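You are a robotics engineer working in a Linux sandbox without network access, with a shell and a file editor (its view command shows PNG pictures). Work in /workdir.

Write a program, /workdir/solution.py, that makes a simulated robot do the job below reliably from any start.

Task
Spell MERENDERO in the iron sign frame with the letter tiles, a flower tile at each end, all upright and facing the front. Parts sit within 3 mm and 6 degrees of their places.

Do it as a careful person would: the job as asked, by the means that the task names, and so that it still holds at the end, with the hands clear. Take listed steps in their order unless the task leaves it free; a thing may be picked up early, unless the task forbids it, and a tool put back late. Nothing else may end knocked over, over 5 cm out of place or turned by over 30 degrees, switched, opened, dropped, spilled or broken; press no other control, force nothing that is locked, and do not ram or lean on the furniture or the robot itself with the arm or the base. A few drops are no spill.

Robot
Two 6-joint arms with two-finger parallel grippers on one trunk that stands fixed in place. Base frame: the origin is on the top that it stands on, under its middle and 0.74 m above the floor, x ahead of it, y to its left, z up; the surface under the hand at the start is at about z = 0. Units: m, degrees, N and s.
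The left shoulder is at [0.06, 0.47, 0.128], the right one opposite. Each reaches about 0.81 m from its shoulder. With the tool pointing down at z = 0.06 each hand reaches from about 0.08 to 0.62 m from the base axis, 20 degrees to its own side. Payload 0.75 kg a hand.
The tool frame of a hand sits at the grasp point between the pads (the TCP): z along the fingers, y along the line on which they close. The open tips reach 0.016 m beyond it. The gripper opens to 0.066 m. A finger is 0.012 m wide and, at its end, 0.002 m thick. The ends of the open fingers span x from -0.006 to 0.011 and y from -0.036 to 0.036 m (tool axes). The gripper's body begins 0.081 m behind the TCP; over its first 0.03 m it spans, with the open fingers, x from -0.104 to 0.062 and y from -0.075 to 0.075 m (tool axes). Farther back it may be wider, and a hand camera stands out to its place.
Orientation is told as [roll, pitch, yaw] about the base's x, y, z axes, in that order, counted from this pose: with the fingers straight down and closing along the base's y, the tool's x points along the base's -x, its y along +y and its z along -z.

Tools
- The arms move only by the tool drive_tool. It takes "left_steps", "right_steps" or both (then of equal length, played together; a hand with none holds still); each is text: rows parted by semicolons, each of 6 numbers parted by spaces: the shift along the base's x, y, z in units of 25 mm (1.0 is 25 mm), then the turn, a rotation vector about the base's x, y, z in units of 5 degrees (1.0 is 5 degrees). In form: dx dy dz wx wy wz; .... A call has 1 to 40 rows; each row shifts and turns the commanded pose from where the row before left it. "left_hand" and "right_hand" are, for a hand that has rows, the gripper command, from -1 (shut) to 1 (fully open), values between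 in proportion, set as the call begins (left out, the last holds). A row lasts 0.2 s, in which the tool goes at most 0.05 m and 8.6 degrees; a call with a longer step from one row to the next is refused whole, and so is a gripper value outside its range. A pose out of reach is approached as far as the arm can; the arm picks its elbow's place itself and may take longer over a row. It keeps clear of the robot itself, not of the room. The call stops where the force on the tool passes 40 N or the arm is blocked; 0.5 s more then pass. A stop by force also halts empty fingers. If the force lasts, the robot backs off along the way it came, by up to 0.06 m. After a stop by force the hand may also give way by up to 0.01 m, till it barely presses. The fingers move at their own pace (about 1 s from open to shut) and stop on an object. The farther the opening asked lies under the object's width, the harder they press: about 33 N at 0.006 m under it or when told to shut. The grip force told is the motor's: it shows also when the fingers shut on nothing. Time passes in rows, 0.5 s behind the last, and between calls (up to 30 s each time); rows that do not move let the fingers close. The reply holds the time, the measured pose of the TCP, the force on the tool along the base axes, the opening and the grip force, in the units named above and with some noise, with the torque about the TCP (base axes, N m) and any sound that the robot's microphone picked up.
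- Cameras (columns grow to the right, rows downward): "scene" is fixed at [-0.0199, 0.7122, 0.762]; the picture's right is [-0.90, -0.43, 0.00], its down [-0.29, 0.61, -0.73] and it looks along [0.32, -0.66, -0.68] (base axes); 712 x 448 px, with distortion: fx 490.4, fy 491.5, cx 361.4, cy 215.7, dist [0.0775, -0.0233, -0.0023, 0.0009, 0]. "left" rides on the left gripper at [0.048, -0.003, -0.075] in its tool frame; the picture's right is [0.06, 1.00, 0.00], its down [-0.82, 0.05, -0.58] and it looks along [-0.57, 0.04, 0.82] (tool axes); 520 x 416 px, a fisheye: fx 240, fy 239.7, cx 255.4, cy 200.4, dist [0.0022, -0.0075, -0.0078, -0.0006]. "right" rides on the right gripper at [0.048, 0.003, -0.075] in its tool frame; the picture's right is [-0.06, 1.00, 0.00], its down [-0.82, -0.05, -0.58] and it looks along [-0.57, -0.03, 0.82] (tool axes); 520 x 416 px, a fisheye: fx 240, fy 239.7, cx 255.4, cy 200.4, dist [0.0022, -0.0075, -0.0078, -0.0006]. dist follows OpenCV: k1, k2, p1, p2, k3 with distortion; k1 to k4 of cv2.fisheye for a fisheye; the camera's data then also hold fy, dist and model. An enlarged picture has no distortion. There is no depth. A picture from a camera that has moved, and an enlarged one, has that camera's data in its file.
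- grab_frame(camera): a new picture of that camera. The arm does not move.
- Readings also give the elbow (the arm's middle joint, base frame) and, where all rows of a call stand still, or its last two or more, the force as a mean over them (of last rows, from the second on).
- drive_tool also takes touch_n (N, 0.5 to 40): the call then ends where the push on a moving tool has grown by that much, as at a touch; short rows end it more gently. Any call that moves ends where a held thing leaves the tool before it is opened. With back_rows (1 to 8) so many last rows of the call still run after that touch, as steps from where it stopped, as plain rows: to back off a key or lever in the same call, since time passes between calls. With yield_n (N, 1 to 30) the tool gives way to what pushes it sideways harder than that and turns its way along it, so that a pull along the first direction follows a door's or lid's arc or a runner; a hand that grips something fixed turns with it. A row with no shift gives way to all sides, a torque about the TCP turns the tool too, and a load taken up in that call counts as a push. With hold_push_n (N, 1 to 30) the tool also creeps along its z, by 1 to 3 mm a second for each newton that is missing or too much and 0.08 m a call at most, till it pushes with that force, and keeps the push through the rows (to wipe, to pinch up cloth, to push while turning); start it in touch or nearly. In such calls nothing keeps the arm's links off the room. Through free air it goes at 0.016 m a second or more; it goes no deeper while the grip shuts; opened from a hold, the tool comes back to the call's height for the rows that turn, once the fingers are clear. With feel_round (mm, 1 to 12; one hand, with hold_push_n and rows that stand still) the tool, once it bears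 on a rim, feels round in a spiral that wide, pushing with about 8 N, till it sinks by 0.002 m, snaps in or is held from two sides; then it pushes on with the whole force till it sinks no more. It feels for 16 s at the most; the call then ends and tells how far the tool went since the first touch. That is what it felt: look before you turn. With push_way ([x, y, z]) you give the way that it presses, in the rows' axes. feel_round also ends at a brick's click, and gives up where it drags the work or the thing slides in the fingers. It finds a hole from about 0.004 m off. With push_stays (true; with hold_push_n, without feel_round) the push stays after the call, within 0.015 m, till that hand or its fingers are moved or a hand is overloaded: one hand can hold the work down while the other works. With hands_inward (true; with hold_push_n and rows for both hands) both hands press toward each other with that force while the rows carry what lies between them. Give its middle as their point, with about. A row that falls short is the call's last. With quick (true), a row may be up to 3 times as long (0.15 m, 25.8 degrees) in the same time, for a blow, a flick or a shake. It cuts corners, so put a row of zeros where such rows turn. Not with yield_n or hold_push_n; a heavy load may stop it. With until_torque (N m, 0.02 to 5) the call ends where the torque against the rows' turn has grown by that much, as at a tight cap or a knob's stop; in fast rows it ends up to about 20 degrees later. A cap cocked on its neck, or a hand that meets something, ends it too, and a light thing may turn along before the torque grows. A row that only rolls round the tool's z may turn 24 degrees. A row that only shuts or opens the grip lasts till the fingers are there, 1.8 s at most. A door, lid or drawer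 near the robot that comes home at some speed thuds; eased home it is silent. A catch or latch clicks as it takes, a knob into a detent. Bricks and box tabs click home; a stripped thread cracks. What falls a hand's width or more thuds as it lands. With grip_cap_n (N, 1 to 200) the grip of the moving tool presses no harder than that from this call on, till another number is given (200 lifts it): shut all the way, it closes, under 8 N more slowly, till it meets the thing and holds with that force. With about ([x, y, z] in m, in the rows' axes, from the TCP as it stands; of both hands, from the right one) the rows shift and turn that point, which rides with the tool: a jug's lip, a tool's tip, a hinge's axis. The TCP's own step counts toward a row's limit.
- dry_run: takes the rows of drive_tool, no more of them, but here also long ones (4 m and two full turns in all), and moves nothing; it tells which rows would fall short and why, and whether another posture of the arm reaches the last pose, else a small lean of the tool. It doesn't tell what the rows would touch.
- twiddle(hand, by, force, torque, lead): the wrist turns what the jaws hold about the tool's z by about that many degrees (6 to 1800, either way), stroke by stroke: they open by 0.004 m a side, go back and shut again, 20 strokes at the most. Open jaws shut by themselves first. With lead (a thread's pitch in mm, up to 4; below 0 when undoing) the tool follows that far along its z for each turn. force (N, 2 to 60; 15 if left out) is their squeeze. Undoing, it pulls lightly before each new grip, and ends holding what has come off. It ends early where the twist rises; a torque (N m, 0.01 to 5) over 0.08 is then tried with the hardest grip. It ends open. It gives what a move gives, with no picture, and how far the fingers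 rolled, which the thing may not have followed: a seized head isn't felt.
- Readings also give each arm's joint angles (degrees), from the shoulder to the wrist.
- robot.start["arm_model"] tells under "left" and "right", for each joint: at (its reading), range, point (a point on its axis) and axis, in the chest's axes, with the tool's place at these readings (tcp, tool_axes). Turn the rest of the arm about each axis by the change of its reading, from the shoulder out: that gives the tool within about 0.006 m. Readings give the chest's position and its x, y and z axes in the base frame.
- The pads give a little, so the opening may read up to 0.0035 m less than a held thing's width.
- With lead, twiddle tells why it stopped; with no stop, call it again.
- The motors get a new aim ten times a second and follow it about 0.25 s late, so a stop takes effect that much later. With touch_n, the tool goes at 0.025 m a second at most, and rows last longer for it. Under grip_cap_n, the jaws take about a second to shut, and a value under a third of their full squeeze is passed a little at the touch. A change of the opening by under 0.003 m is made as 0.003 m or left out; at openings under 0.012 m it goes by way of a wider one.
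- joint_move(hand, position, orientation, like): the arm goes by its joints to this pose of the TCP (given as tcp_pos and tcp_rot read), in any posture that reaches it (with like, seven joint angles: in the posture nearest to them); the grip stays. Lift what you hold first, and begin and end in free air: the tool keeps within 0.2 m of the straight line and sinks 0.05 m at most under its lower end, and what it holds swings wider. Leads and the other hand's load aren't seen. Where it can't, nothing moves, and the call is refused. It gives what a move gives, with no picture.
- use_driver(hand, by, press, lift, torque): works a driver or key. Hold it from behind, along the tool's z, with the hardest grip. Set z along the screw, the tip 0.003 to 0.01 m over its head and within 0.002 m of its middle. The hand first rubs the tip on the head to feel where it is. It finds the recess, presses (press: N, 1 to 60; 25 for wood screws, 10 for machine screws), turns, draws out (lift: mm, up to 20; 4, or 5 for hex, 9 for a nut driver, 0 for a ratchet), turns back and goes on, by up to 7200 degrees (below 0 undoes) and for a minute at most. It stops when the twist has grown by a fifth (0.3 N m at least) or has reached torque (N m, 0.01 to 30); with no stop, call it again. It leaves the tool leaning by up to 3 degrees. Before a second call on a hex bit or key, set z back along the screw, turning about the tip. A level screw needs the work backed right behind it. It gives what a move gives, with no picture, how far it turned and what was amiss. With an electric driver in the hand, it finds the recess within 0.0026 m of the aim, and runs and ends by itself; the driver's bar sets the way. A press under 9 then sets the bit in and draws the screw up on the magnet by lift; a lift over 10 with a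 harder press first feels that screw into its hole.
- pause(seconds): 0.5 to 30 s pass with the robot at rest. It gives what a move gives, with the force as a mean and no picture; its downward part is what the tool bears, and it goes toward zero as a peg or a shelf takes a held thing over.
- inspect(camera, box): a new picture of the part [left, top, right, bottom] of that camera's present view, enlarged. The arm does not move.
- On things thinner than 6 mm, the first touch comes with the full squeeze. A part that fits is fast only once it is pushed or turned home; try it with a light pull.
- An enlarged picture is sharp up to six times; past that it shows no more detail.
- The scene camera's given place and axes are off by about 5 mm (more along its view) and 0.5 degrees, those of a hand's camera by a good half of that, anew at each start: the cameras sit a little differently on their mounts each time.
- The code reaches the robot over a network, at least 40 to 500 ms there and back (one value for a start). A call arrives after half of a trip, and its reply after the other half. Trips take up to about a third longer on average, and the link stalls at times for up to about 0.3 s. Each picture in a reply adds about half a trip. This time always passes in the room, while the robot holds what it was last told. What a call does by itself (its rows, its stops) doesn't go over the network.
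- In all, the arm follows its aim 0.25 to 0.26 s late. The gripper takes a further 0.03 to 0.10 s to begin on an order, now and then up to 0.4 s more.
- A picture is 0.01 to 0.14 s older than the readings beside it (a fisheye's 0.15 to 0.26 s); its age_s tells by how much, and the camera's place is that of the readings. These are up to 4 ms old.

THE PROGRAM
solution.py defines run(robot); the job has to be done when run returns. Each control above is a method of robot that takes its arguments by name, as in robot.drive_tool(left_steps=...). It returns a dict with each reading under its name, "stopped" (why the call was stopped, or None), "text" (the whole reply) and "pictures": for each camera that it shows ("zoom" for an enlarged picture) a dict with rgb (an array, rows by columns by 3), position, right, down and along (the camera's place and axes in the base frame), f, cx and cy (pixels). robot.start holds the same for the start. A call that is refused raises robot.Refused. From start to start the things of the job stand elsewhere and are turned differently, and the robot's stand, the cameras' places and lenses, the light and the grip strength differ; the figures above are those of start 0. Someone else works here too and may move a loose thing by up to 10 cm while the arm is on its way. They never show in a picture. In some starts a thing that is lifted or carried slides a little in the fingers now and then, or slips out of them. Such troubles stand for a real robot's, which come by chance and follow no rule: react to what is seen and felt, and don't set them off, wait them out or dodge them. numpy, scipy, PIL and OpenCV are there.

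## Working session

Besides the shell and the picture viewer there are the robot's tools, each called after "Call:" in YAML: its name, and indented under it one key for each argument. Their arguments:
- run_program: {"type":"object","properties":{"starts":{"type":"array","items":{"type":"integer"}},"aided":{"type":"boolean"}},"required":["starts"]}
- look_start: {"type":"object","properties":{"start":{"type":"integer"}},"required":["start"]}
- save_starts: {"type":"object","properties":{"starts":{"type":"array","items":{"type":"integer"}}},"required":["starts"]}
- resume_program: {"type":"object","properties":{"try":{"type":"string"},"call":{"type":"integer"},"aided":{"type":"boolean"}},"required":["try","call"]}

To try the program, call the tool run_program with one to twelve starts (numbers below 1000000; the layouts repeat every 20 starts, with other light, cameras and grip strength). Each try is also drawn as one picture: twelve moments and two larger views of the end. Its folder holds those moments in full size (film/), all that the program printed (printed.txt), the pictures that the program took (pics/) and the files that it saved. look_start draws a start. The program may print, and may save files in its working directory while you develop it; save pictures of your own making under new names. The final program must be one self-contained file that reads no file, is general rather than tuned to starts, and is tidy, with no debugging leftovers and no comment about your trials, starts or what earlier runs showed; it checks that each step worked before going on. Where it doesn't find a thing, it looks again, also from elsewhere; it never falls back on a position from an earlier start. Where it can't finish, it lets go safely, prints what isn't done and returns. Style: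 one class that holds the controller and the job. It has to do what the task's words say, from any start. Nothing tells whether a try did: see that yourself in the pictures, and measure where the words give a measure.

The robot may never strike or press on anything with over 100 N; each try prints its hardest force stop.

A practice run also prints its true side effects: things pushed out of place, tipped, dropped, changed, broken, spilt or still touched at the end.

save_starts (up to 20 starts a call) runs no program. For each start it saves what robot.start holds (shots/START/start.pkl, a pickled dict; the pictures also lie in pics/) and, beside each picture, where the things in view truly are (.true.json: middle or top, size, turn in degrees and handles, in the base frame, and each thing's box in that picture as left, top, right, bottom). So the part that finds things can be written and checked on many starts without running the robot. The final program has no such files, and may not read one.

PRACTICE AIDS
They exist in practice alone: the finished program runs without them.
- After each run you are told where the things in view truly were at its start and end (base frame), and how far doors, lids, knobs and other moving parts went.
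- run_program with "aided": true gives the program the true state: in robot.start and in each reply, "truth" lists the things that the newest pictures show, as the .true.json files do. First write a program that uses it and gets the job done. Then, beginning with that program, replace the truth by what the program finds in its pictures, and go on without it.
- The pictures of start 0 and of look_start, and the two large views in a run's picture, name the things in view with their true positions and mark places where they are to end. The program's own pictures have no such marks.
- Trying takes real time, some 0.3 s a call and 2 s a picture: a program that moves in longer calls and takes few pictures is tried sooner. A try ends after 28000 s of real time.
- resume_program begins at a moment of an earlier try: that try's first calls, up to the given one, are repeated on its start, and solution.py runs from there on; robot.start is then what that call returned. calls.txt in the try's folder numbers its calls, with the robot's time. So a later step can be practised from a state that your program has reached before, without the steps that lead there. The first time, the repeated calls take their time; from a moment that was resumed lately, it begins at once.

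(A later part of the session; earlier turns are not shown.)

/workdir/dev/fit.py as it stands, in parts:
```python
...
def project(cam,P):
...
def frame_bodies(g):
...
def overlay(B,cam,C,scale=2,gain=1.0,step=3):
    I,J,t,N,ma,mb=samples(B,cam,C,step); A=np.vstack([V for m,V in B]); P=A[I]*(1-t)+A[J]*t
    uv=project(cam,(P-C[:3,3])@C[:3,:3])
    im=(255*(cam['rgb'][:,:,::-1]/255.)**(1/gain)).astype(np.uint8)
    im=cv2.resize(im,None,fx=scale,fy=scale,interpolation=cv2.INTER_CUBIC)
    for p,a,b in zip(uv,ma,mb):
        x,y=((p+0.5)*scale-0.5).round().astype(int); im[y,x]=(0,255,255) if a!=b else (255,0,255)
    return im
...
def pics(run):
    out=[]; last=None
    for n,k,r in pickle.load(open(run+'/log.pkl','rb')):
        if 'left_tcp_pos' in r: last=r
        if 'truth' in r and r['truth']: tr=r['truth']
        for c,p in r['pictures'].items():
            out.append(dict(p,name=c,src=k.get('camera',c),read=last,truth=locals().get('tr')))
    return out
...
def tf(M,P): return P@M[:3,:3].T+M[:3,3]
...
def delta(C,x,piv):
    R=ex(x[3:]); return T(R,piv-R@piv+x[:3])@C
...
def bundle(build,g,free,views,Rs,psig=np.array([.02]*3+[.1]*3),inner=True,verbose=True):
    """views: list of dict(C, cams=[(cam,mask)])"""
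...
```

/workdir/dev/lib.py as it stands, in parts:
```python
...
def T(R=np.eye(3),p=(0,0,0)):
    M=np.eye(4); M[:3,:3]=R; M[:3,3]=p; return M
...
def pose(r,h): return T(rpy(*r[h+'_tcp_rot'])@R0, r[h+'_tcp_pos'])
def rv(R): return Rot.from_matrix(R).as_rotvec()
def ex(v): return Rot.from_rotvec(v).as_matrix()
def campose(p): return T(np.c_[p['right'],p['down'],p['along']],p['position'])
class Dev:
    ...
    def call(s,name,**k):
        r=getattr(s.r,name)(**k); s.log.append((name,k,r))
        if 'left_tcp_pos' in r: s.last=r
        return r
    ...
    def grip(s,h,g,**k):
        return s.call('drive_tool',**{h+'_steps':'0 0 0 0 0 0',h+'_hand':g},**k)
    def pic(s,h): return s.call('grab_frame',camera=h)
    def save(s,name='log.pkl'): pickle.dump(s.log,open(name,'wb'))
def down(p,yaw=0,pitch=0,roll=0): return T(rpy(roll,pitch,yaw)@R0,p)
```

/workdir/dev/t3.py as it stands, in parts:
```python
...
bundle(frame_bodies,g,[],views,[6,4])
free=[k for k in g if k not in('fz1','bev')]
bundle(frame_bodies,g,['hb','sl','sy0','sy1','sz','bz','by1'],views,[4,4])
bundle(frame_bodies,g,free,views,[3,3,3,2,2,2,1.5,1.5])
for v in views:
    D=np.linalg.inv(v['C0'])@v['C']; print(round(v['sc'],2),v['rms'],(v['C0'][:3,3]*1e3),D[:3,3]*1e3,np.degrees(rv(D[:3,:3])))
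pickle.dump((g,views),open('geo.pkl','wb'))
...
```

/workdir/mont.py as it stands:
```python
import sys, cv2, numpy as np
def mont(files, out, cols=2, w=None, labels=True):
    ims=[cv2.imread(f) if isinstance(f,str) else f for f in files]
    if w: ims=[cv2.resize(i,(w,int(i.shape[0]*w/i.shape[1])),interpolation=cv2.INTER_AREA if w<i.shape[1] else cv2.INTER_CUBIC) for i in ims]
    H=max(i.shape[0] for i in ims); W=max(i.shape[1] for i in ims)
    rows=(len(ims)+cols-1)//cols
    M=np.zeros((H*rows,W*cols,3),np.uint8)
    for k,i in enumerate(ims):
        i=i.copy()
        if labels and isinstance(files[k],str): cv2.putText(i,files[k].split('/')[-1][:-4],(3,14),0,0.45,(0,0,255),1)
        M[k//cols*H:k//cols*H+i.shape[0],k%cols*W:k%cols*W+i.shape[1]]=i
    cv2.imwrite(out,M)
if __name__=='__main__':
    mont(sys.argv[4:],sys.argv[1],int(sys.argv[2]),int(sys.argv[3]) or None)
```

View /workdir/pics/a.png

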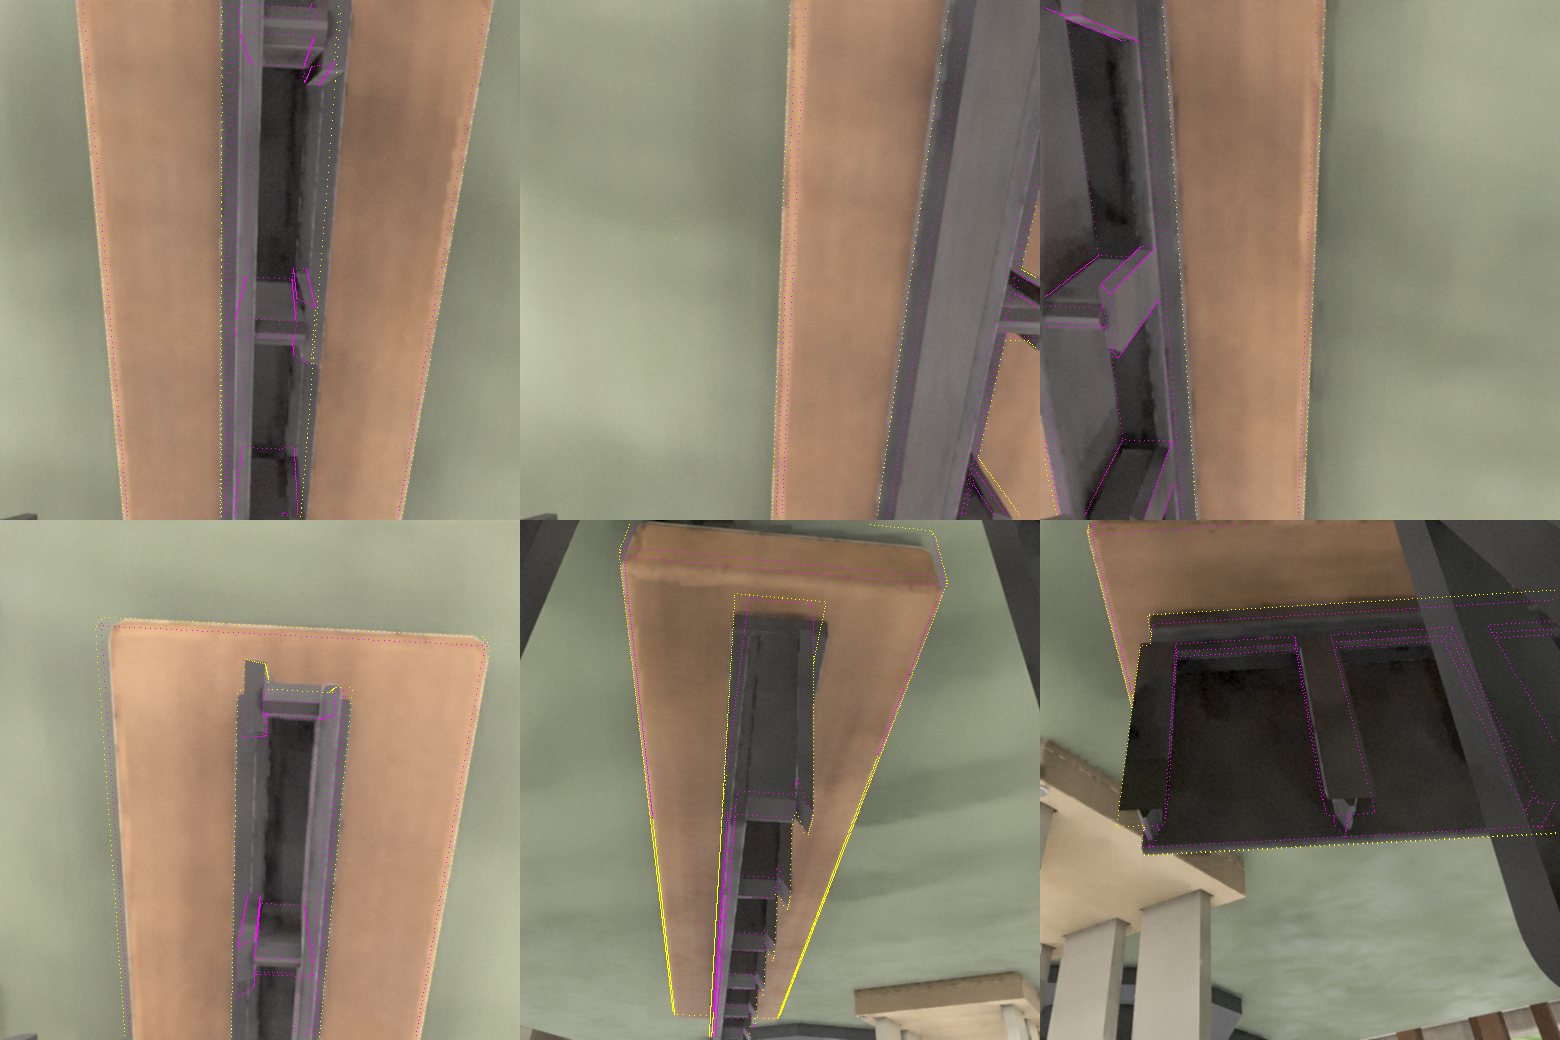

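```bash
cd /workdir/dev && cat > t4.py <<'E'
from fit import *
import sys,json; sys.path.insert(0,'..')
from mont import mont
def load(f):
    c=json.load(open(f+'.json')); c={k:(np.array(v) if isinstance(v,list) else v) for k,v in c.items()}; c['rgb']=cv2.imread(f+'.png')[:,:,::-1].copy(); return c
if __name__=='__main__':
    def crop(f,x0,y0,w,h,s,g=1.8):
        im=cv2.imread(f+'.png')[y0:y0+h,x0:x0+w]; im=(255*(im/255.)**(1/g)).astype(np.uint8); im=cv2.resize(im,None,fx=s,fy=s,interpolation=cv2.INTER_CUBIC); return im
    mont([crop('../runs/005_start5/pics/006_zoom',150,60,200,290,3),crop('../runs/004_start7/pics/048_zoom',190,110,200,290,3),crop('../runs/003_start1/pics/001_zoom',350,150,200,290,3)],'../pics/a.png',3)
E
python3 t4.py
```

```text
(no output)
```

View /workdir/pics/a.png

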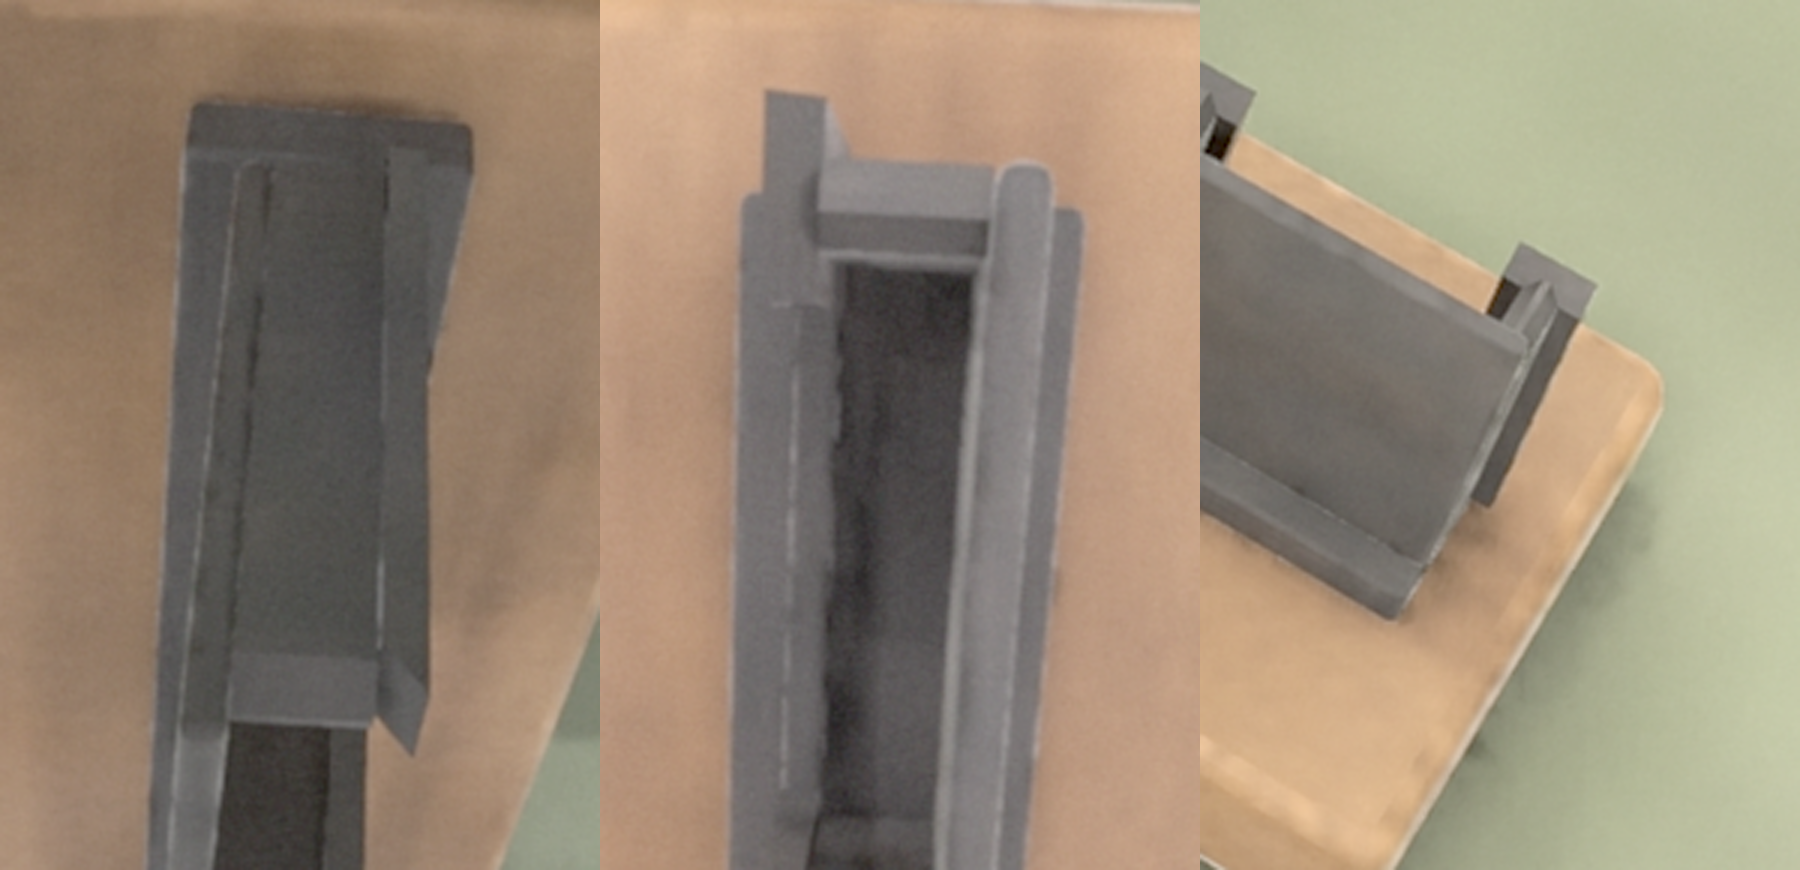

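```bash
cd /workdir/dev && cat > t5.py <<'E'
from t4 import *
from scipy.optimize import least_squares
np.set_printoptions(linewidth=200,suppress=True,precision=1)
def c(o,x,y): return (o[0]+(x+.5)/3-.5,o[1]+(y+.5)/3-.5)
o1,o2,o3=(150,60),(190,110),(350,150)
e='5.5*p'
D=[('../runs/005_start5/pics/006_zoom',(0.239,-0.027,58),[
 ('sl,sy1,hb',c(o1,192,100)),('sl,sy0,hb',c(o1,473,123)),('sl,sy1,sz',c(o1,185,148)),('sl,sy0,sz',c(o1,475,172)),
 (e+'+rt/2,by0,rz0',c(o1,232,652)),(e+'+rt/2,fy1,rz0',c(o1,377,660)),(e+',by0,rz1',c(o1,228,719)),(e+',fy1,rz1',c(o1,374,726)),
 (e+'+fw/2,fy1,lz',c(o1,389,147)),(e+'+fw/2,fy0,lz',c(o1,427,150)),(e+'+fw/2,fy1,fz0',c(o1,382,647)),(e+'+fw/2,fy0,fz1',c(o1,430,692)),(e+'-fw/2,fy0,fz1',c(o1,414,755)),
 ('bl,by1,bz',c(o1,181,730)),('bl,by0,bz',c(o1,226,735)),('.234,.04,hb',(101,50)),('.234,-.04,hb',(423,74)),('-.234,.04,hb',(156,498)),('-.234,-.04,hb',(258,500)),('4.5*p-fw/2,fy0,fz1',(267,384)),('3.5*p-fw/2,fy0,fz1',(251,433))]),
 ('../runs/004_start7/pics/048_zoom',(0.285,-0.077,-80),[
 ('-'+e+'-fw/2,fy0,fz1',c(o2,165,91)),('-'+e+'-fw/2,fy1,fz0',c(o2,225,98)),('-'+e+'+fw/2,fy0,fz1',c(o2,163,302)),('-'+e+'+fw/2,fy1,fz0',c(o2,222,306)),
 ('-'+e+',fy1,rz1',c(o2,220,213)),('-'+e+',by0,rz1',c(o2,390,220)),('-'+e+'+rt/2,fy1,rz0',c(o2,220,249)),('-'+e+'+rt/2,by0,rz0',c(o2,387,255)),('-'+e+'-rt/2,by0,rz0',c(o2,395,165)),
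 ('-sl,sy0,sz',c(o2,141,192)),('-sl,sy1,sz',c(o2,485,208)),('-.234,-.04,hb-.002',(108,98)),('-.234,.04,hb-.002',(490,117)),('-bl,by1,bz',c(o2,455,161))]),
 ('../runs/003_start1/pics/001_zoom',(0.418,0.033,-158),[
 ('-'+e+'+fw/2,fy0,fz1',c(o3,321,241)),('-'+e+'-fw/2,fy0,fz1',c(o3,397,283)),('-'+e+'+fw/2,fy1,fz0',c(o3,303,276)),('-'+e+'-fw/2,fy1,fz0',c(o3,380,319)),('-'+e+',fy1,rz1',c(o3,348,279)),
 ('-sl,sy1,hb',c(o3,196,622)),('-sl,sy1,sz',c(o3,200,596)),('-bl,by1,bz',c(o3,322,357)),('-bl,by1,sz',c(o3,220,568)),('-'+e+'-fw/2,fy1,lz',c(o3,289,506)),('-.234,-.04,hb-.001',c(o3,472,378)),
 ('-4.5*p-fw/2,fy0,fz1',c(o3,56,91)),('-2.5*p-fw/2,fy0,fz1',(154,62))])]
g=dict(G0); free=[k for k in g if k not in('fz1','bev','p')]
cams=[load(d[0]) for d in D]; C0=[np.linalg.inv(T(rpy(0,0,d[1][2]),[d[1][0],d[1][1],0]))@campose(cm) for d,cm in zip(D,cams)]
def un(x):
    gg=dict(g); gg.update({k:g[k]+v for k,v in zip(free,x)}); return gg,[delta(C,x[len(free)+6*i:][:6],C[:3,3]) for i,C in enumerate(C0)]
def f(x):
    gg,Cs=un(x); r=[x[:len(free)]/0.004]
    for i,(d,cm,C) in enumerate(zip(D,cams,Cs)):
        P=np.array([eval(s,dict(gg)) for s,q in d[2]]); r.append((project(cm,tf(np.linalg.inv(C),P))-[q for s,q in d[2]]).ravel())
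        r.append(x[len(free)+6*i:][:6]/np.array([.008]*3+[.05 if i<2 else .008]*3))
    return np.concatenate(r)
s=least_squares(f,np.zeros(len(free)+18),loss='soft_l1',x_scale=1e-3)
gg,Cs=un(s.x); print({k:round(float(v)*1e3,1) for k,v in gg.items()}); print(np.abs(s.fun).max(), s.fun.std(), s.x[len(free):].reshape(3,6)*([1e3]*3+[57.3]*3))
B=frame_bodies(gg); mont([overlay(B,cm,C,1,1.5,4) for cm,C in zip(cams,Cs)],'../pics/a.png',3)
pickle.dump((gg,cams,Cs),open('geo1.pkl','wb'))
E
python3 t5.py
```

```text
{'bev': 1.5, 'hb': 22.9, 'sl': 221.9, 'sy0': -12.2, 'sy1': 11.9, 'sz': 28.5, 'bl': 222.1, 'by0': 4.6, 'by1': 7.5, 'bz': 74.0, 'fy0': -7.6, 'fy1': -4.6, 'lz': 28.9, 'p': 40.0, 'rt': 4.0, 'rz0': 69.1, 'rz1': 72.3, 'fw': 9.1, 'fz0': 69.3, 'fz1': 72.0}
3.699530523741828 0.9396379589783205 [[ 4.   4.1  5.  -1.2  2.1  3.1]
 [-4.5  5.1  8.7 -1.6  1.  -1.3]
 [ 6.  -3.8 12.8 -0.1  0.  -0.7]]
```

View /workdir/pics/a.png

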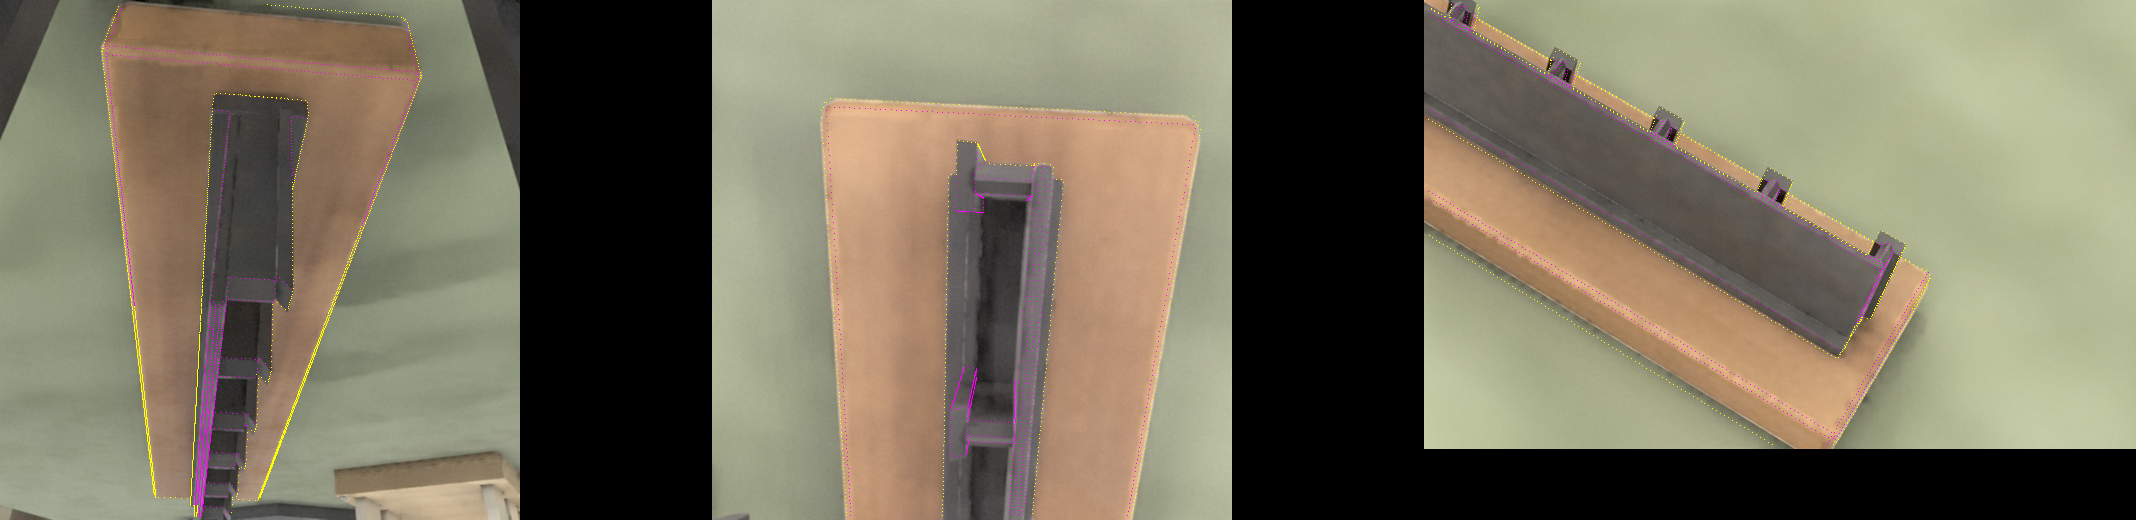

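```bash
cd /workdir
cd dev && sed -i "s/^G0=.*/G0=dict(bev=0.0015,hb=0.020,sl=0.222,sy0=-0.012,sy1=0.012,sz=0.026,bl=0.222,by0=0.0046,by1=0.0076,bz=0.072,fy0=-0.0076,fy1=-0.0046,lz=0.030,p=0.04,rt=0.004,rz0=0.067,rz1=0.070,fw=0.009,fz0=0.067,fz1=0.070)/" fit.py && python3 - <<'E'
import re
s=open('t3.py').read()
s=s.replace("free=[k for k in g if k not in('fz1','bev')]","free=[k for k in g if k not in('bz','p')]").replace("bundle(frame_bodies,g,['hb','sl','sy0','sy1','sz','bz','by1'],views,[4,4])\n","bundle(frame_bodies,g,[],views,[4,3,3,2])\n").replace("[3,3,3,2,2,2,1.5,1.5])","[2,2,1.5,1.5],verbose=False); print({k:round(float(v)*1e3,2) for k,v in g.items()})")
s=s.replace("print(round(v['sc'],2)","print(v['cams'][0][0]['read']['left_joint angles'],round(v['sc'],2)")
open('t3.py','w').write(s)
E
python3 t3.py
```

```text
{'bev': 0.07, 'hb': 19.14, 'sl': 222.18, 'sy0': -12.02, 'sy1': 11.45, 'sz': 25.8, 'bl': 221.66, 'by0': 4.16, 'by1': 7.44, 'bz': 72.0, 'fy0': -7.8, 'fy1': -4.63, 'lz': 30.37, 'p': 40.0, 'rt': 4.07, 'rz0': 67.69, 'rz1': 70.06, 'fw': 9.03, 'fz0': 67.22, 'fz1': 70.46}
[51.1, 11.8, 0.0, 76.1, 0.0, 93.0, 50.8] 0.84 [(423, 0.11)] [-217.8   27.4  295.1] [ 3.1  1.5 -3.7] [ 1.1 -0.1  1.9]
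[63.7, 15.7, 0.0, 74.4, -1.1, 91.3, 163.7] 0.82 [(132, 0.1)] [-113.     0.9  273.2] [14.3  2.5  1.5] [-1.7 -2.7 -0.2]
[63.7, 17.7, 0.0, 86.0, -1.1, 77.1, 163.9] 0.82 [(110, 0.21), (764, 0.31)] [-110.9    1.5  197.8] [-3.3  2.9 -1.2] [-1.5  0.3  1.7]
[58.9, 19.9, 0.0, 83.4, -1.2, 78.0, 159.3] 0.81 [(148, 0.18), (413, 0.32)] [-114.5   39.9  194.1] [-4.1  2.6 -0.6] [-1.2  0.7  2. ]
[68.9, 17.1, 0.0, 88.8, -1.2, 76.5, 169.0] 0.77 [(118, 0.15), (286, 0.38)] [-110.4  -38.9  187.3] [-3.6  5.   2.3] [-0.9  0.2  1.7]
[66.2, 33.7, 0.0, 61.2, -1.2, 86.7, 166.4] 0.8 [(272, 0.11)] [-34.2   0.6 192.5] [ 3.6  3.6 -0.1] [-1.5 -1.4  0.5]
[66.1, 33.7, 0.0, 62.3, -0.5, 84.5, 76.6] 0.72 [(374, 0.15)] [-76.7 -50.  187.5] [ 2.2  4.6 -2.2] [0.9 0.6 2. ]
[63.5, 18.2, 0.0, 87.4, -0.5, 75.3, 73.7] 0.76 [(327, 0.16), (524, 0.38)] [-155.9  -49.5  187.4] [ 3.3  5.5 -2.6] [1.2 0.5 1.8]
[69.9, 16.1, 0.0, 90.6, -0.5, 74.2, 79.8] 0.64 [(132, 0.15), (92, 0.16)] [-156.3  -98.9  187.8] [ 1.   7.7 -3.5] [2.1 1.1 2. ]
[62.8, 17.1, 0.0, 87.7, 1.0, 76.1, -17.2] 0.82 [(612, 0.13), (521, 0.49)] [-210.9   -3.7  196.1] [-0.6 -1.2 -5.7] [ 1.2 -0.4  1.2]
[65.2, 32.8, 0.0, 62.6, 1.0, 85.5, -14.8] 0.82 [(459, 0.11)] [-132.    -1.2  194.1] [-2.2  0.4 -5.3] [1.1 0.1 1.6]
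[40.6, 6.7, 0.0, 82.9, -0.1, 91.3, 40.3] 0.7 [(225, 0.13)] [240.9  66.4 296.1] [ 3.3  2.1 -6.5] [ 1.  -1.  -3.1]
[38.3, 20.3, 0.0, 99.3, 0.7, 61.5, -83.9] 0.68 [(460, 0.54), (2265, 0.13)] [327.    2.1 114.6] [-1.8  5.8  1.4] [-2.3  1.5 -2.7]
[46.4, 33.6, 0.0, 75.9, -0.8, 71.6, -175.2] 0.56 [(125, 0.2), (446, 0.4)] [ 199.7 -112.9  118.9] [ 1.2  6.3 -6.3] [ 2.7  3.  -1. ]
[46.8, 33.4, 0.0, 76.7, -1.1, 71.0, -175.1] 0.57 [(101, 0.17), (453, 0.47)] [ 197.2 -110.5  116. ] [ 1.6  6.4 -5.9] [ 2.7  3.1 -1. ]
[47.2, 31.1, 0.0, 68.2, -1.3, 83.8, -175.1] 0.67 [(165, 0.36), (663, 0.35)] [ 193.9 -110.9  178.6] [ 1.8  8.  -3. ] [ 2.4  3.  -0.7]
```

```bash
cd /workdir/dev && cat > kin.py <<'E'
from lib import *
def Rx(a): c,s=np.cos(a),np.sin(a); return np.array([[1,0,0],[0,c,-s],[0,s,c]])
def Ry(a): c,s=np.cos(a),np.sin(a); return np.array([[c,0,s],[0,1,0],[-s,0,c]])
def Rz(a): c,s=np.cos(a),np.sin(a); return np.array([[c,-s,0],[s,c,0],[0,0,1]])
L1,L2,L3,BEND=0.3059,0.3,0.1997,np.radians(11.22)
SH={'left':np.array([.06,.47,.128]),'right':np.array([.06,-.47,.128])}
TOOL=np.array([[0,0,1],[0,1,0],[-1,0,0.]])
def fk(h,q):
    a=q[1]+BEND; R1=Rz(q[0]); el=SH[h]+R1@[L1*np.sin(a),0,L1*np.cos(a)]
    R3=R1@Ry(q[1]+q[2]-np.pi/2); w=el+R3[:,0]*L2; R=R3@Rx(q[3])@Ry(q[4])@Rx(q[5])@TOOL
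    return T(R,w+R[:,2]*L3)
def ik(h,M):
    w=M[:3,3]-M[:3,2]*L3-SH[h]; r=np.hypot(w[0],w[1]); d=np.hypot(r,w[2])
    if d>L1+L2: return None
    q0=np.arctan2(w[1],w[0]); a=np.arctan2(r,w[2])-np.arccos((L1*L1+d*d-L2*L2)/(2*L1*d)); q1=a-BEND
    q2=np.pi-np.arccos((L1*L1+L2*L2-d*d)/(2*L1*L2))+BEND
    W=(Rz(q0)@Ry(q1+q2-np.pi/2)).T@M[:3,:3]@TOOL.T
    return np.array([q0,q1,q2,np.arctan2(W[1,0],-W[2,0]),np.arccos(np.clip(W[0,0],-1,1)),np.arctan2(W[0,1],W[0,2])])
class Arm(Dev):
    def __init__(s,robot):
        super().__init__(robot); s.qc={h:ik(h,s.cmd[h]) for h in s.cmd}
        s.lag={h:np.radians([[-.4,-.7,-.4,-1.1,-.1,-.1],[.4,.7,.4,1.1,.1,.1]]) for h in s.cmd}
    def q(s,h): return ik(h,pose(s.last,h))
    def play(s,h,Q,**k):
        rows=[]; A=fk(h,s.qc[h])
        for q in Q:
            B=fk(h,q); rows.append(' '.join('%.5f'%x for x in np.r_[(B[:3,3]-A[:3,3])/0.025,np.degrees(rv(B[:3,:3]@A[:3,:3].T))/5])); A=B
        while rows:
            r=s.call('drive_tool',**{h+'_steps':';'.join(rows[:40])},**k); rows=rows[40:]
        s.qc[h]=Q[-1].copy(); return r
    def jgo(s,h,M,comp=True,v=0.03,w=6,still=0,learn=True,**k):
        q0=s.q(h); q1=ik(h,M) if M.ndim==2 else M; d=q1-q0; mv=np.abs(d)>np.radians(0.03)
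        qt=np.where(mv,q1+np.where(d>0,s.lag[h][1],s.lag[h][0]),s.qc[h]) if comp else q1
        n=int(max(2,1.5*np.linalg.norm(fk(h,qt)[:3,3]-fk(h,s.qc[h])[:3,3])/v,1.5*np.degrees(np.abs(qt-s.qc[h]).max())/w*1.2))+1
        t=np.linspace(0,1,n+1)[1:]; t=3*t*t-2*t**3
        r=s.play(h,[s.qc[h]+(qt-s.qc[h])*x for x in t]+[qt]*still,**k)
        qn=s.q(h); e=qt-qn
        if learn:
          for j in range(6):
            if mv[j] and (qn[j]-q0[j])*np.sign(d[j])>np.radians(0.1): s.lag[h][int(d[j]>0),j]=e[j]
        return r,d,e
E
cat > t6.py <<'E'
from kin import *
import json
np.set_printoptions(linewidth=200,suppress=True,precision=1)
d=pickle.load(open('../shots/1/start.pkl','rb'))
for h in SH: print(np.degrees(ik(h,pose(d,h))),d[h+'_joint angles'])
for s in range(20):
    fr=[t for t in json.load(open(f'../shots/{s}/pics/000_scene.true.json'))['things'] if 'frame' in t['name']][0]
    a=np.radians(fr['yaw']); u=np.array([np.cos(a),np.sin(a),0]); n=np.array([-u[1],u[0],0]); line=''
    for h in SH:
        line+=h[0]+': '
        for i in range(11):
            p=np.array([*fr['centre'][:2],0.143])+u*(i-5)*.04; best='  .'
            for ax,c in((n,'e'),(u,'f')):
                for t in range(60 if c=='f' else 50,-1,-10):
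                    for sg in(1,-1):
                        w=p+L3*(ax*sg*np.sin(np.radians(t))+np.array([0,0,np.cos(np.radians(t))]))
                        if np.linalg.norm(w-SH[h])<0.59 and (c=='e' or t<=40 or best=='  .'): best=' %s%d'%(c,t//10)
            line+=best
        line+='   '
    print('%2d'%s,line)
E
python3 t6.py; cd ..; cat > solution.py <<'E'
import sys; sys.path.insert(0,'/workdir/dev')
from kin import *
import time
np.set_printoptions(linewidth=200,suppress=True,precision=2)
def run(robot):
    d=Arm(robot); rng=np.random.default_rng(0)
    d.jgo('right',down([0.3,-0.45,0.25]))
    h='left'
    for base in [(0.3,0.3,0.2),(0.28,0.0,0.15)]:
        M=down(base,-60)
        for i in range(14):
            r,dq,e=d.jgo(h,M); P=pose(r,h)
            print('dq',np.degrees(dq),'lag',np.degrees(e),'err',(P[:3,3]-M[:3,3])*1e3,np.degrees(rv(P[:3,:3]@M[:3,:3].T)))
            if i%2: M=M.copy(); M[:3,3]+=rng.normal(0,0.003 if i<8 else 0.012,3); M[:3,:3]=ex(rng.normal(0,0.01,3))@M[:3,:3]
    cam=robot.start['pictures']['scene']
    p=np.array([0.3,0.15,0.2]); v=p+[0,0,.06]-cam['position']; v/=np.linalg.norm(v)
    z=np.array([0,0,-1.]); z-=v*(z@v); z/=np.linalg.norm(z)
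    for y,g in((v,1),(np.cross(z,v),1),(np.cross(z,v),-0.75)):
        M=T(np.c_[np.cross(y,z),y,z],p); print(np.degrees(ik(h,M))); d.jgo(h,M); d.jgo(h,M); d.grip(h,g)
        w=np.linalg.inv(campose(cam))@np.r_[p-z*0.09,1]; xy=w[:2]/w[2]*cam['f']+[cam['cx'],cam['cy']]
        d.call('inspect',camera='scene',box=[int(xy[0]-130),int(max(0,xy[1]-100)),int(xy[0]+130),int(xy[1]+100)])
    d.jgo(h,down((0.33,0.35,0.3)))
    for hh in('left','right'):
        for g in(1,0,-0.5,-0.76,-1): d.grip(hh,g); d.pic(hh); print(g,d.last[hh+'_gripper_width'],d.last[hh+'_grasp_force'])
    d.save()
E
```

```text
[-52.4  18.3  66.5   0.   96.  -52.2] [52.4, 18.4, 0.0, 66.5, 0.0, 96.1, 52.2]
[51.1 11.7 76.2 -0.1 93.  50.9] [51.1, 11.7, 0.0, 76.2, 0.0, 93.1, 50.8]
 0 l:  f4 f3 f2 f0 f0 f0 f0 f0 f0 f0 f0   r:  f0 f0 f0 f0 f0 f0 f1 f2 f4 f6 f6   
 1 l:  e4 e3 f4 f4 f3 f2 f1 f0 f0 f0 f0   r:   .  . f6 f6 f4 f3 f2 f1 f0 f0 f0   
 2 l:  f0 f0 f0 f0 f0 f0 f0 f0 f1 f3 f4   r:  f6 f4 f2 f1 f0 f0 f0 f0 f0 f0 f0   
 3 l:  f0 f0 f0 f0 f0 f0 f0 f0 f0 f0 f1   r:  e2 e2 e2 e2 e2 e3 e3 e4 e4 e5  .   
 4 l:   . e5 e4 e4 e3 e3 e3 e2 e2 e2 e2   r:  f0 f0 f0 f0 f0 f0 f0 f0 f0 f1 f3   
 5 l:  f6 f4 f3 f2 f1 f0 f0 f0 f0 f0 f0   r:  f0 f0 f0 f0 f0 f0 f0 f1 f2 f3 f4   
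 6 l:  f3 f3 f4 e3 e4 e5  .  .  .  .  .   r:  f0 f0 f0 f0 f0 f0 f0 f0 f0 f0 f0   
 7 l:  f0 f0 f0 f0 f1 f2 f3 f4 f6  .  .   r:  f3 f2 f1 f0 f0 f0 f0 f0 f0 f0 f0   
 8 l:  f0 f0 f0 f0 f1 f2 f3 f4 f6  .  .   r:  f3 f2 f1 f0 f0 f0 f0 f0 f0 f0 f0   
 9 l:  e4 f4 f3 f2 f1 f0 f0 f0 f0 f0 f0   r:  f0 f0 f0 f0 f0 f0 f0 f1 f2 f3 f4   
10 l:  f0 f0 f0 f1 f2 f3 f6 f6  .  .  .   r:  f2 f1 f0 f0 f0 f0 f0 f0 f0 f0 f0   
11 l:   .  .  . f6 f6 f4 f2 f1 f0 f0 f0   r:  f0 f0 f0 f0 f0 f0 f0 f0 f0 f0 f0   
12 l:  f0 f0 f0 f0 f1 f2 f3 f4 f6  .  .   r:  f1 f0 f0 f0 f0 f0 f0 f0 f0 f0 f0   
13 l:  f0 f0 f0 f0 f1 f2 f3 f4 f6  .  .   r:  f4 f3 f2 f1 f0 f0 f0 f0 f0 f0 f0   
14 l:  f0 f0 f0 f0 f1 f2 f3 f4 f6  .  .   r:  f1 f0 f0 f0 f0 f0 f0 f0 f0 f0 f0   
15 l:  e3 e3 e2 e2 e2 e1 e1 e1 e1 e1 e2   r:  f0 f0 f0 f0 f0 f0 f0 f0 f1 f2 f3   
16 l:  e2 e2 e2 e2 e2 e3 e3 e4 e5  .  .   r:  f3 f2 f1 f0 f0 f0 f0 f0 f0 f0 f0   
17 l:  f0 f0 f0 f0 f1 f2 f3 f4 f6  .  .   r:  f1 f0 f0 f0 f0 f0 f0 f0 f0 f0 f0   
18 l:  f0 f0 f0 f0 f0 f0 f0 f1 f2 f3 f4   r:  f6 f6 f3 f2 f1 f0 f0 f0 f0 f0 f0   
19 l:  f0 f0 f0 f1 f2 f3 f6 f6  .  .  .   r:  f0 f0 f0 f0 f0 f0 f0 f0 f0 f0 f0   
```

Call:
run_program:
  starts: [10]
  aided: true

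```text
start 10: the program ran to its end; ended at 98 s after 63 calls; force stops 0; side effects: none; picture: runs/006_start10/film.png
truly, at the start (base frame, m): iron sign frame middle [0.324, -0.124, 0.036], turned -82.0 degrees; flower tile middle [0.36, 0.225, 0.042], turned -90.0 degrees; letter tile middle [0.26, -0.413, 0.042], turned -90.0 degrees; letter tile middle [0.26, 0.173, 0.042], turned -90.0 degrees; letter tile middle [0.36, 0.277, 0.042], turned -90.0 degrees; letter tile middle [0.36, -0.465, 0.042], turned -90.0 degrees; letter tile middle [0.26, 0.277, 0.042], turned -90.0 degrees; letter tile middle [0.26, -0.517, 0.042], turned -90.0 degrees; letter tile middle [0.26, -0.465, 0.042], turned -90.0 degrees; letter tile middle [0.36, -0.413, 0.042], turned -90.0 degrees; letter tile middle [0.26, 0.225, 0.042], turned -90.0 degrees; flower tile middle [0.36, 0.173, 0.042], turned -90.0 degrees
truly, at the end (base frame, m): iron sign frame middle [0.324, -0.124, 0.036], turned -82.0 degrees; flower tile middle [0.36, 0.225, 0.042], turned -90.0 degrees; letter tile middle [0.26, -0.413, 0.042], turned -90.0 degrees; letter tile middle [0.26, 0.173, 0.042], turned -90.0 degrees; letter tile middle [0.36, 0.277, 0.042], turned -90.0 degrees; letter tile middle [0.36, -0.465, 0.042], turned -90.0 degrees; letter tile middle [0.26, 0.277, 0.042], turned -90.0 degrees; letter tile middle [0.26, -0.517, 0.042], turned -90.0 degrees; letter tile middle [0.26, -0.465, 0.042], turned -90.0 degrees; letter tile middle [0.36, -0.413, 0.042], turned -90.0 degrees; letter tile middle [0.26, 0.225, 0.042], turned -90.0 degrees; flower tile middle [0.36, 0.173, 0.042], turned -90.0 degrees
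41  0.24  0.97  1.09 -1.66 -0.81] err [-1.59 -0.24 -1.16] [ 0.28  0.37 -0.17]
dq [ 0.23 -0.12 -0.1  -0.03 -0.25  0.06] lag [-0.87 -0.75  0.54  1.37 -1.41 -0.98] err [ 3.31 -0.24  1.44] [-0.48 -0.31  0.34]
dq [-2.37 -1.54  2.13  0.5   0.22 -2.32] lag [-1.25 -0.48  1.28  1.55 -1.14 -1.36] err [2.22 0.37 2.15] [-0.34 -0.4  -0.06]
dq [-0.36  0.11  0.3   0.07  0.12 -0.43] lag [-1.15  0.37  1.06  1.35 -1.19 -1.3 ] err [-0.58  0.67 -0.45] [ 0.17 -0.09 -0.06]
dq [-29.46  48.   -59.08  -0.66  12.58 -28.83] lag [-0.59  0.52 -0.91  0.89 -0.11 -0.54] err [-4.4 -0.9 -5. ] [ 0.1  -0.17  0.2 ]
dq [ 0.56  0.29 -1.45 -0.2   1.14  0.76] lag [-0.33  0.35 -0.77  0.69 -0.1  -0.24] err [-3.6 -2.3 -0.8] [ 0.1  -0.17  0.2 ]
dq [ 1.38 -0.09 -0.15 -1.03  0.41  0.42] lag [-0.15 -0.49 -0.66  0.87 -0.02 -0.38] err [-5.54 -3.34  0.41] [-0.14 -0.1  -0.12]
dq [ 0.72 -0.02  0.11 -0.03  0.09  0.6 ] lag [-0.27 -0.47 -0.53  0.91  0.34 -0.32] err [-0.94  4.16 -8.19] [1.11 0.55 0.78]
dq [ 0.73 -0.9  -0.23 -0.29 -0.71  1.14] lag [-0.19 -0.9  -0.85  0.8   0.2  -0.12] err [ 1.86 -4.79 -4.77] [-0.85 -0.49  0.8 ]
dq [ 0.08 -0.43 -0.19 -0.07  1.61  0.85] lag [-0.17 -1.31 -0.4   0.75 -0.09 -0.  ] err [ 0.36 -0.69 -2.37] [0.23 0.06 0.1 ]
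dq [-0.61 -1.09  1.18  0.74 -0.26 -0.11] lag [-0.67 -1.03 -0.14  1.17 -0.11 -0.63] err [1.32 0.33 0.84] [ 0.12 -0.14 -0.01]
dq [-0.08 -0.13  0.38 -0.18 -0.3  -0.09] lag [-0.49 -1.08 -0.14  0.74 -0.09 -0.26] err [-1.78  0.23 -0.46] [0.33 0.1  0.09]
dq [-0.    0.53 -1.99 -0.35  0.95  0.21] lag [-0.39  0.52 -0.85  0.67  0.01  0.02] err [-1.07  0.83 -0.87] [ 0.2   0.02 -0.07]
dq [ 0.09  0.16 -0.45 -0.07  0.09  0.02] lag [-0.16  0.26 -0.42  0.88 -0.13 -0.14] err [-0.37 -1.37 -0.07] [-0.12  0.17 -0.17]
dq [ 2.97 -2.65  3.08 -0.45 -1.45  2.41] lag [-0.08 -1.67  0.89  0.84 -0.75 -0.02] err [-0.47 -0.81 -0.27] [ 0.5   0.22 -0.17]
dq [ 0.11 -0.64  1.03 -0.04 -0.95 -0.04] lag [-0.16 -1.66  0.86  1.07 -0.77 -0.41] err [-0.17  0.09 -0.07] [-0.08  0.22 -0.08]
dq [ 0.7   3.31 -9.86  0.18  5.67 -0.04] lag [-0.32  0.31 -0.65  1.12  0.16 -0.24] err [ 1.58  0.51 -0.74] [-0.07 -0.1   0.19]
dq [-0.16  0.05 -0.24 -0.05  0.29  0.02] lag [-0.54  0.27 -0.66  1.03  0.23 -0.13] err [ 0.68  0.11 -0.44] [ 0.01 -0.04  0.19]
[ -66.02   -2.82  104.25   29.51   65.1  -159.61]
[-66.02  -2.82 104.25  29.51  65.1  -69.61]
[-66.02  -2.82 104.25  29.51  65.1  -69.61]
1 0.0658 0.0
0 0.0328 0.0
-0.5 0.0167 0.0
-0.76 0.0077 0.1
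-1 0.0 25.8
1 0.066 0.1
0 0.033 0.0
-0.5 0.0169 0.0
-0.76 0.0079 0.0
-1 0.0 25.9
```

```bash
cd /workdir && head -12 runs/006_start10/printed.txt; cd dev; cat > t7.py <<'E'
from fit import *
import sys; sys.path.insert(0,'..')
from mont import mont
P=pics('../runs/006_start10'); ims=[]
for k,p in enumerate([p for p in P if p['name']=='zoom']):
    M=pose(p['read'],'left'); a,z=np.meshgrid(np.arange(-130,130,0.5),np.arange(-270,40,0.5)); Q=np.zeros(a.shape+(3,)); Q[...,0 if k==0 else 1]=a; Q[...,2]=z
    uv=project(p,tf(np.linalg.inv(campose(p))@M,Q.reshape(-1,3)/1e3)).reshape(a.shape+(2,)).astype(np.float32)
    im=cv2.remap((255*(p['rgb'][:,:,::-1]/255.)**0.6).astype(np.uint8),uv[...,0],uv[...,1],cv2.INTER_CUBIC)
    for x in range(-120,130,20):
        for zz in range(-260,40,20): cv2.circle(im,(2*(x+130),2*(zz+270)),2 if x*zz==0 else 1,(0,0,255),-1)
    ims.append(im)
mont(ims,'../pics/a.png',3)
E
python3 t7.py
```

```text
dq [ 16.87 -29.15  40.04  -0.02 -11.89  76.56] lag [-0.59 -0.56  1.16  1.2  -1.55 -0.5 ] err [-1.2  2.   4.7] [-0.65  1.12  0.5 ]
dq [-0.99  0.14  0.76  1.18 -1.45 -0.6 ] lag [-1.01  0.44  1.03  1.24 -1.56 -0.83] err [ 1.3  2.3 -2. ] [ 0.11  0.41 -0.1 ]
dq [-0.78 -0.34 -0.42  0.37  0.14 -1.13] lag [-1.13 -0.7   0.17  1.35 -1.04 -1.04] err [-1.08  1.1   2.28] [ 0.33  0.64 -0.81]
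dq [-0.12 -0.14  0.57  0.11 -1.14 -0.94] lag [-1.11 -0.74  1.37  1.43 -1.68 -1.34] err [ 0.62 -0.9   1.58] [-0.17 -0.1  -0.31]
dq [ 1.18 -0.16  0.87 -0.32 -1.24  0.88] lag [-0.64 -0.6   1.27  0.92 -1.53 -0.86] err [-3.79 -5.54  0.09] [-1.73  1.   -0.07]
dq [-0.05  0.09 -0.11  2.02  0.15 -0.36] lag [-1.05  0.39  0.17  1.38 -1.01 -1.22] err [-0.09 -0.44 -0.31] [-0.01  0.04  0.07]
dq [-0.71 -1.3   1.93 -0.13 -1.15 -0.44] lag [-0.89 -0.58  1.08  1.12 -1.38 -0.93] err [-1.11 -1.09 -0.87] [-0.16  0.14  0.15]
dq [ 0.16  0.02 -0.19  0.21  0.15  0.28] lag [-0.54 -0.54  0.11  1.18 -0.96 -0.87] err [-0.01  0.21  0.03] [ 0.12 -0.16 -0.14]
dq [ 0.15  0.02  0.06  0.68  0.12 -0.28] lag [-0.63 -0.43  1.07  1.47 -1.25 -1.21] err [-1.55 -0.12  0.61] [-0.12  0.3  -0.24]
dq [ 0.    0.13 -0.    0.28 -0.3  -0.28] lag [-0.86  0.35  0.88  1.48 -1.42 -1.39] err [-0.15  1.38 -1.19] [ 0.15  0.23 -0.24]
dq [ 1.37  1.44  0.1  -0.31 -2.33  1.04] lag [-0.41  0.24  0.97  1.09 -1.66 -0.81] err [-1.59 -0.24 -1.16] [ 0.28  0.37 -0.17]
dq [ 0.23 -0.12 -0.1  -0.03 -0.25  0.06] lag [-0.87 -0.75  0.54  1.37 -1.41 -0.98] err [ 3.31 -0.24  1.44] [-0.48 -0.31  0.34]
```

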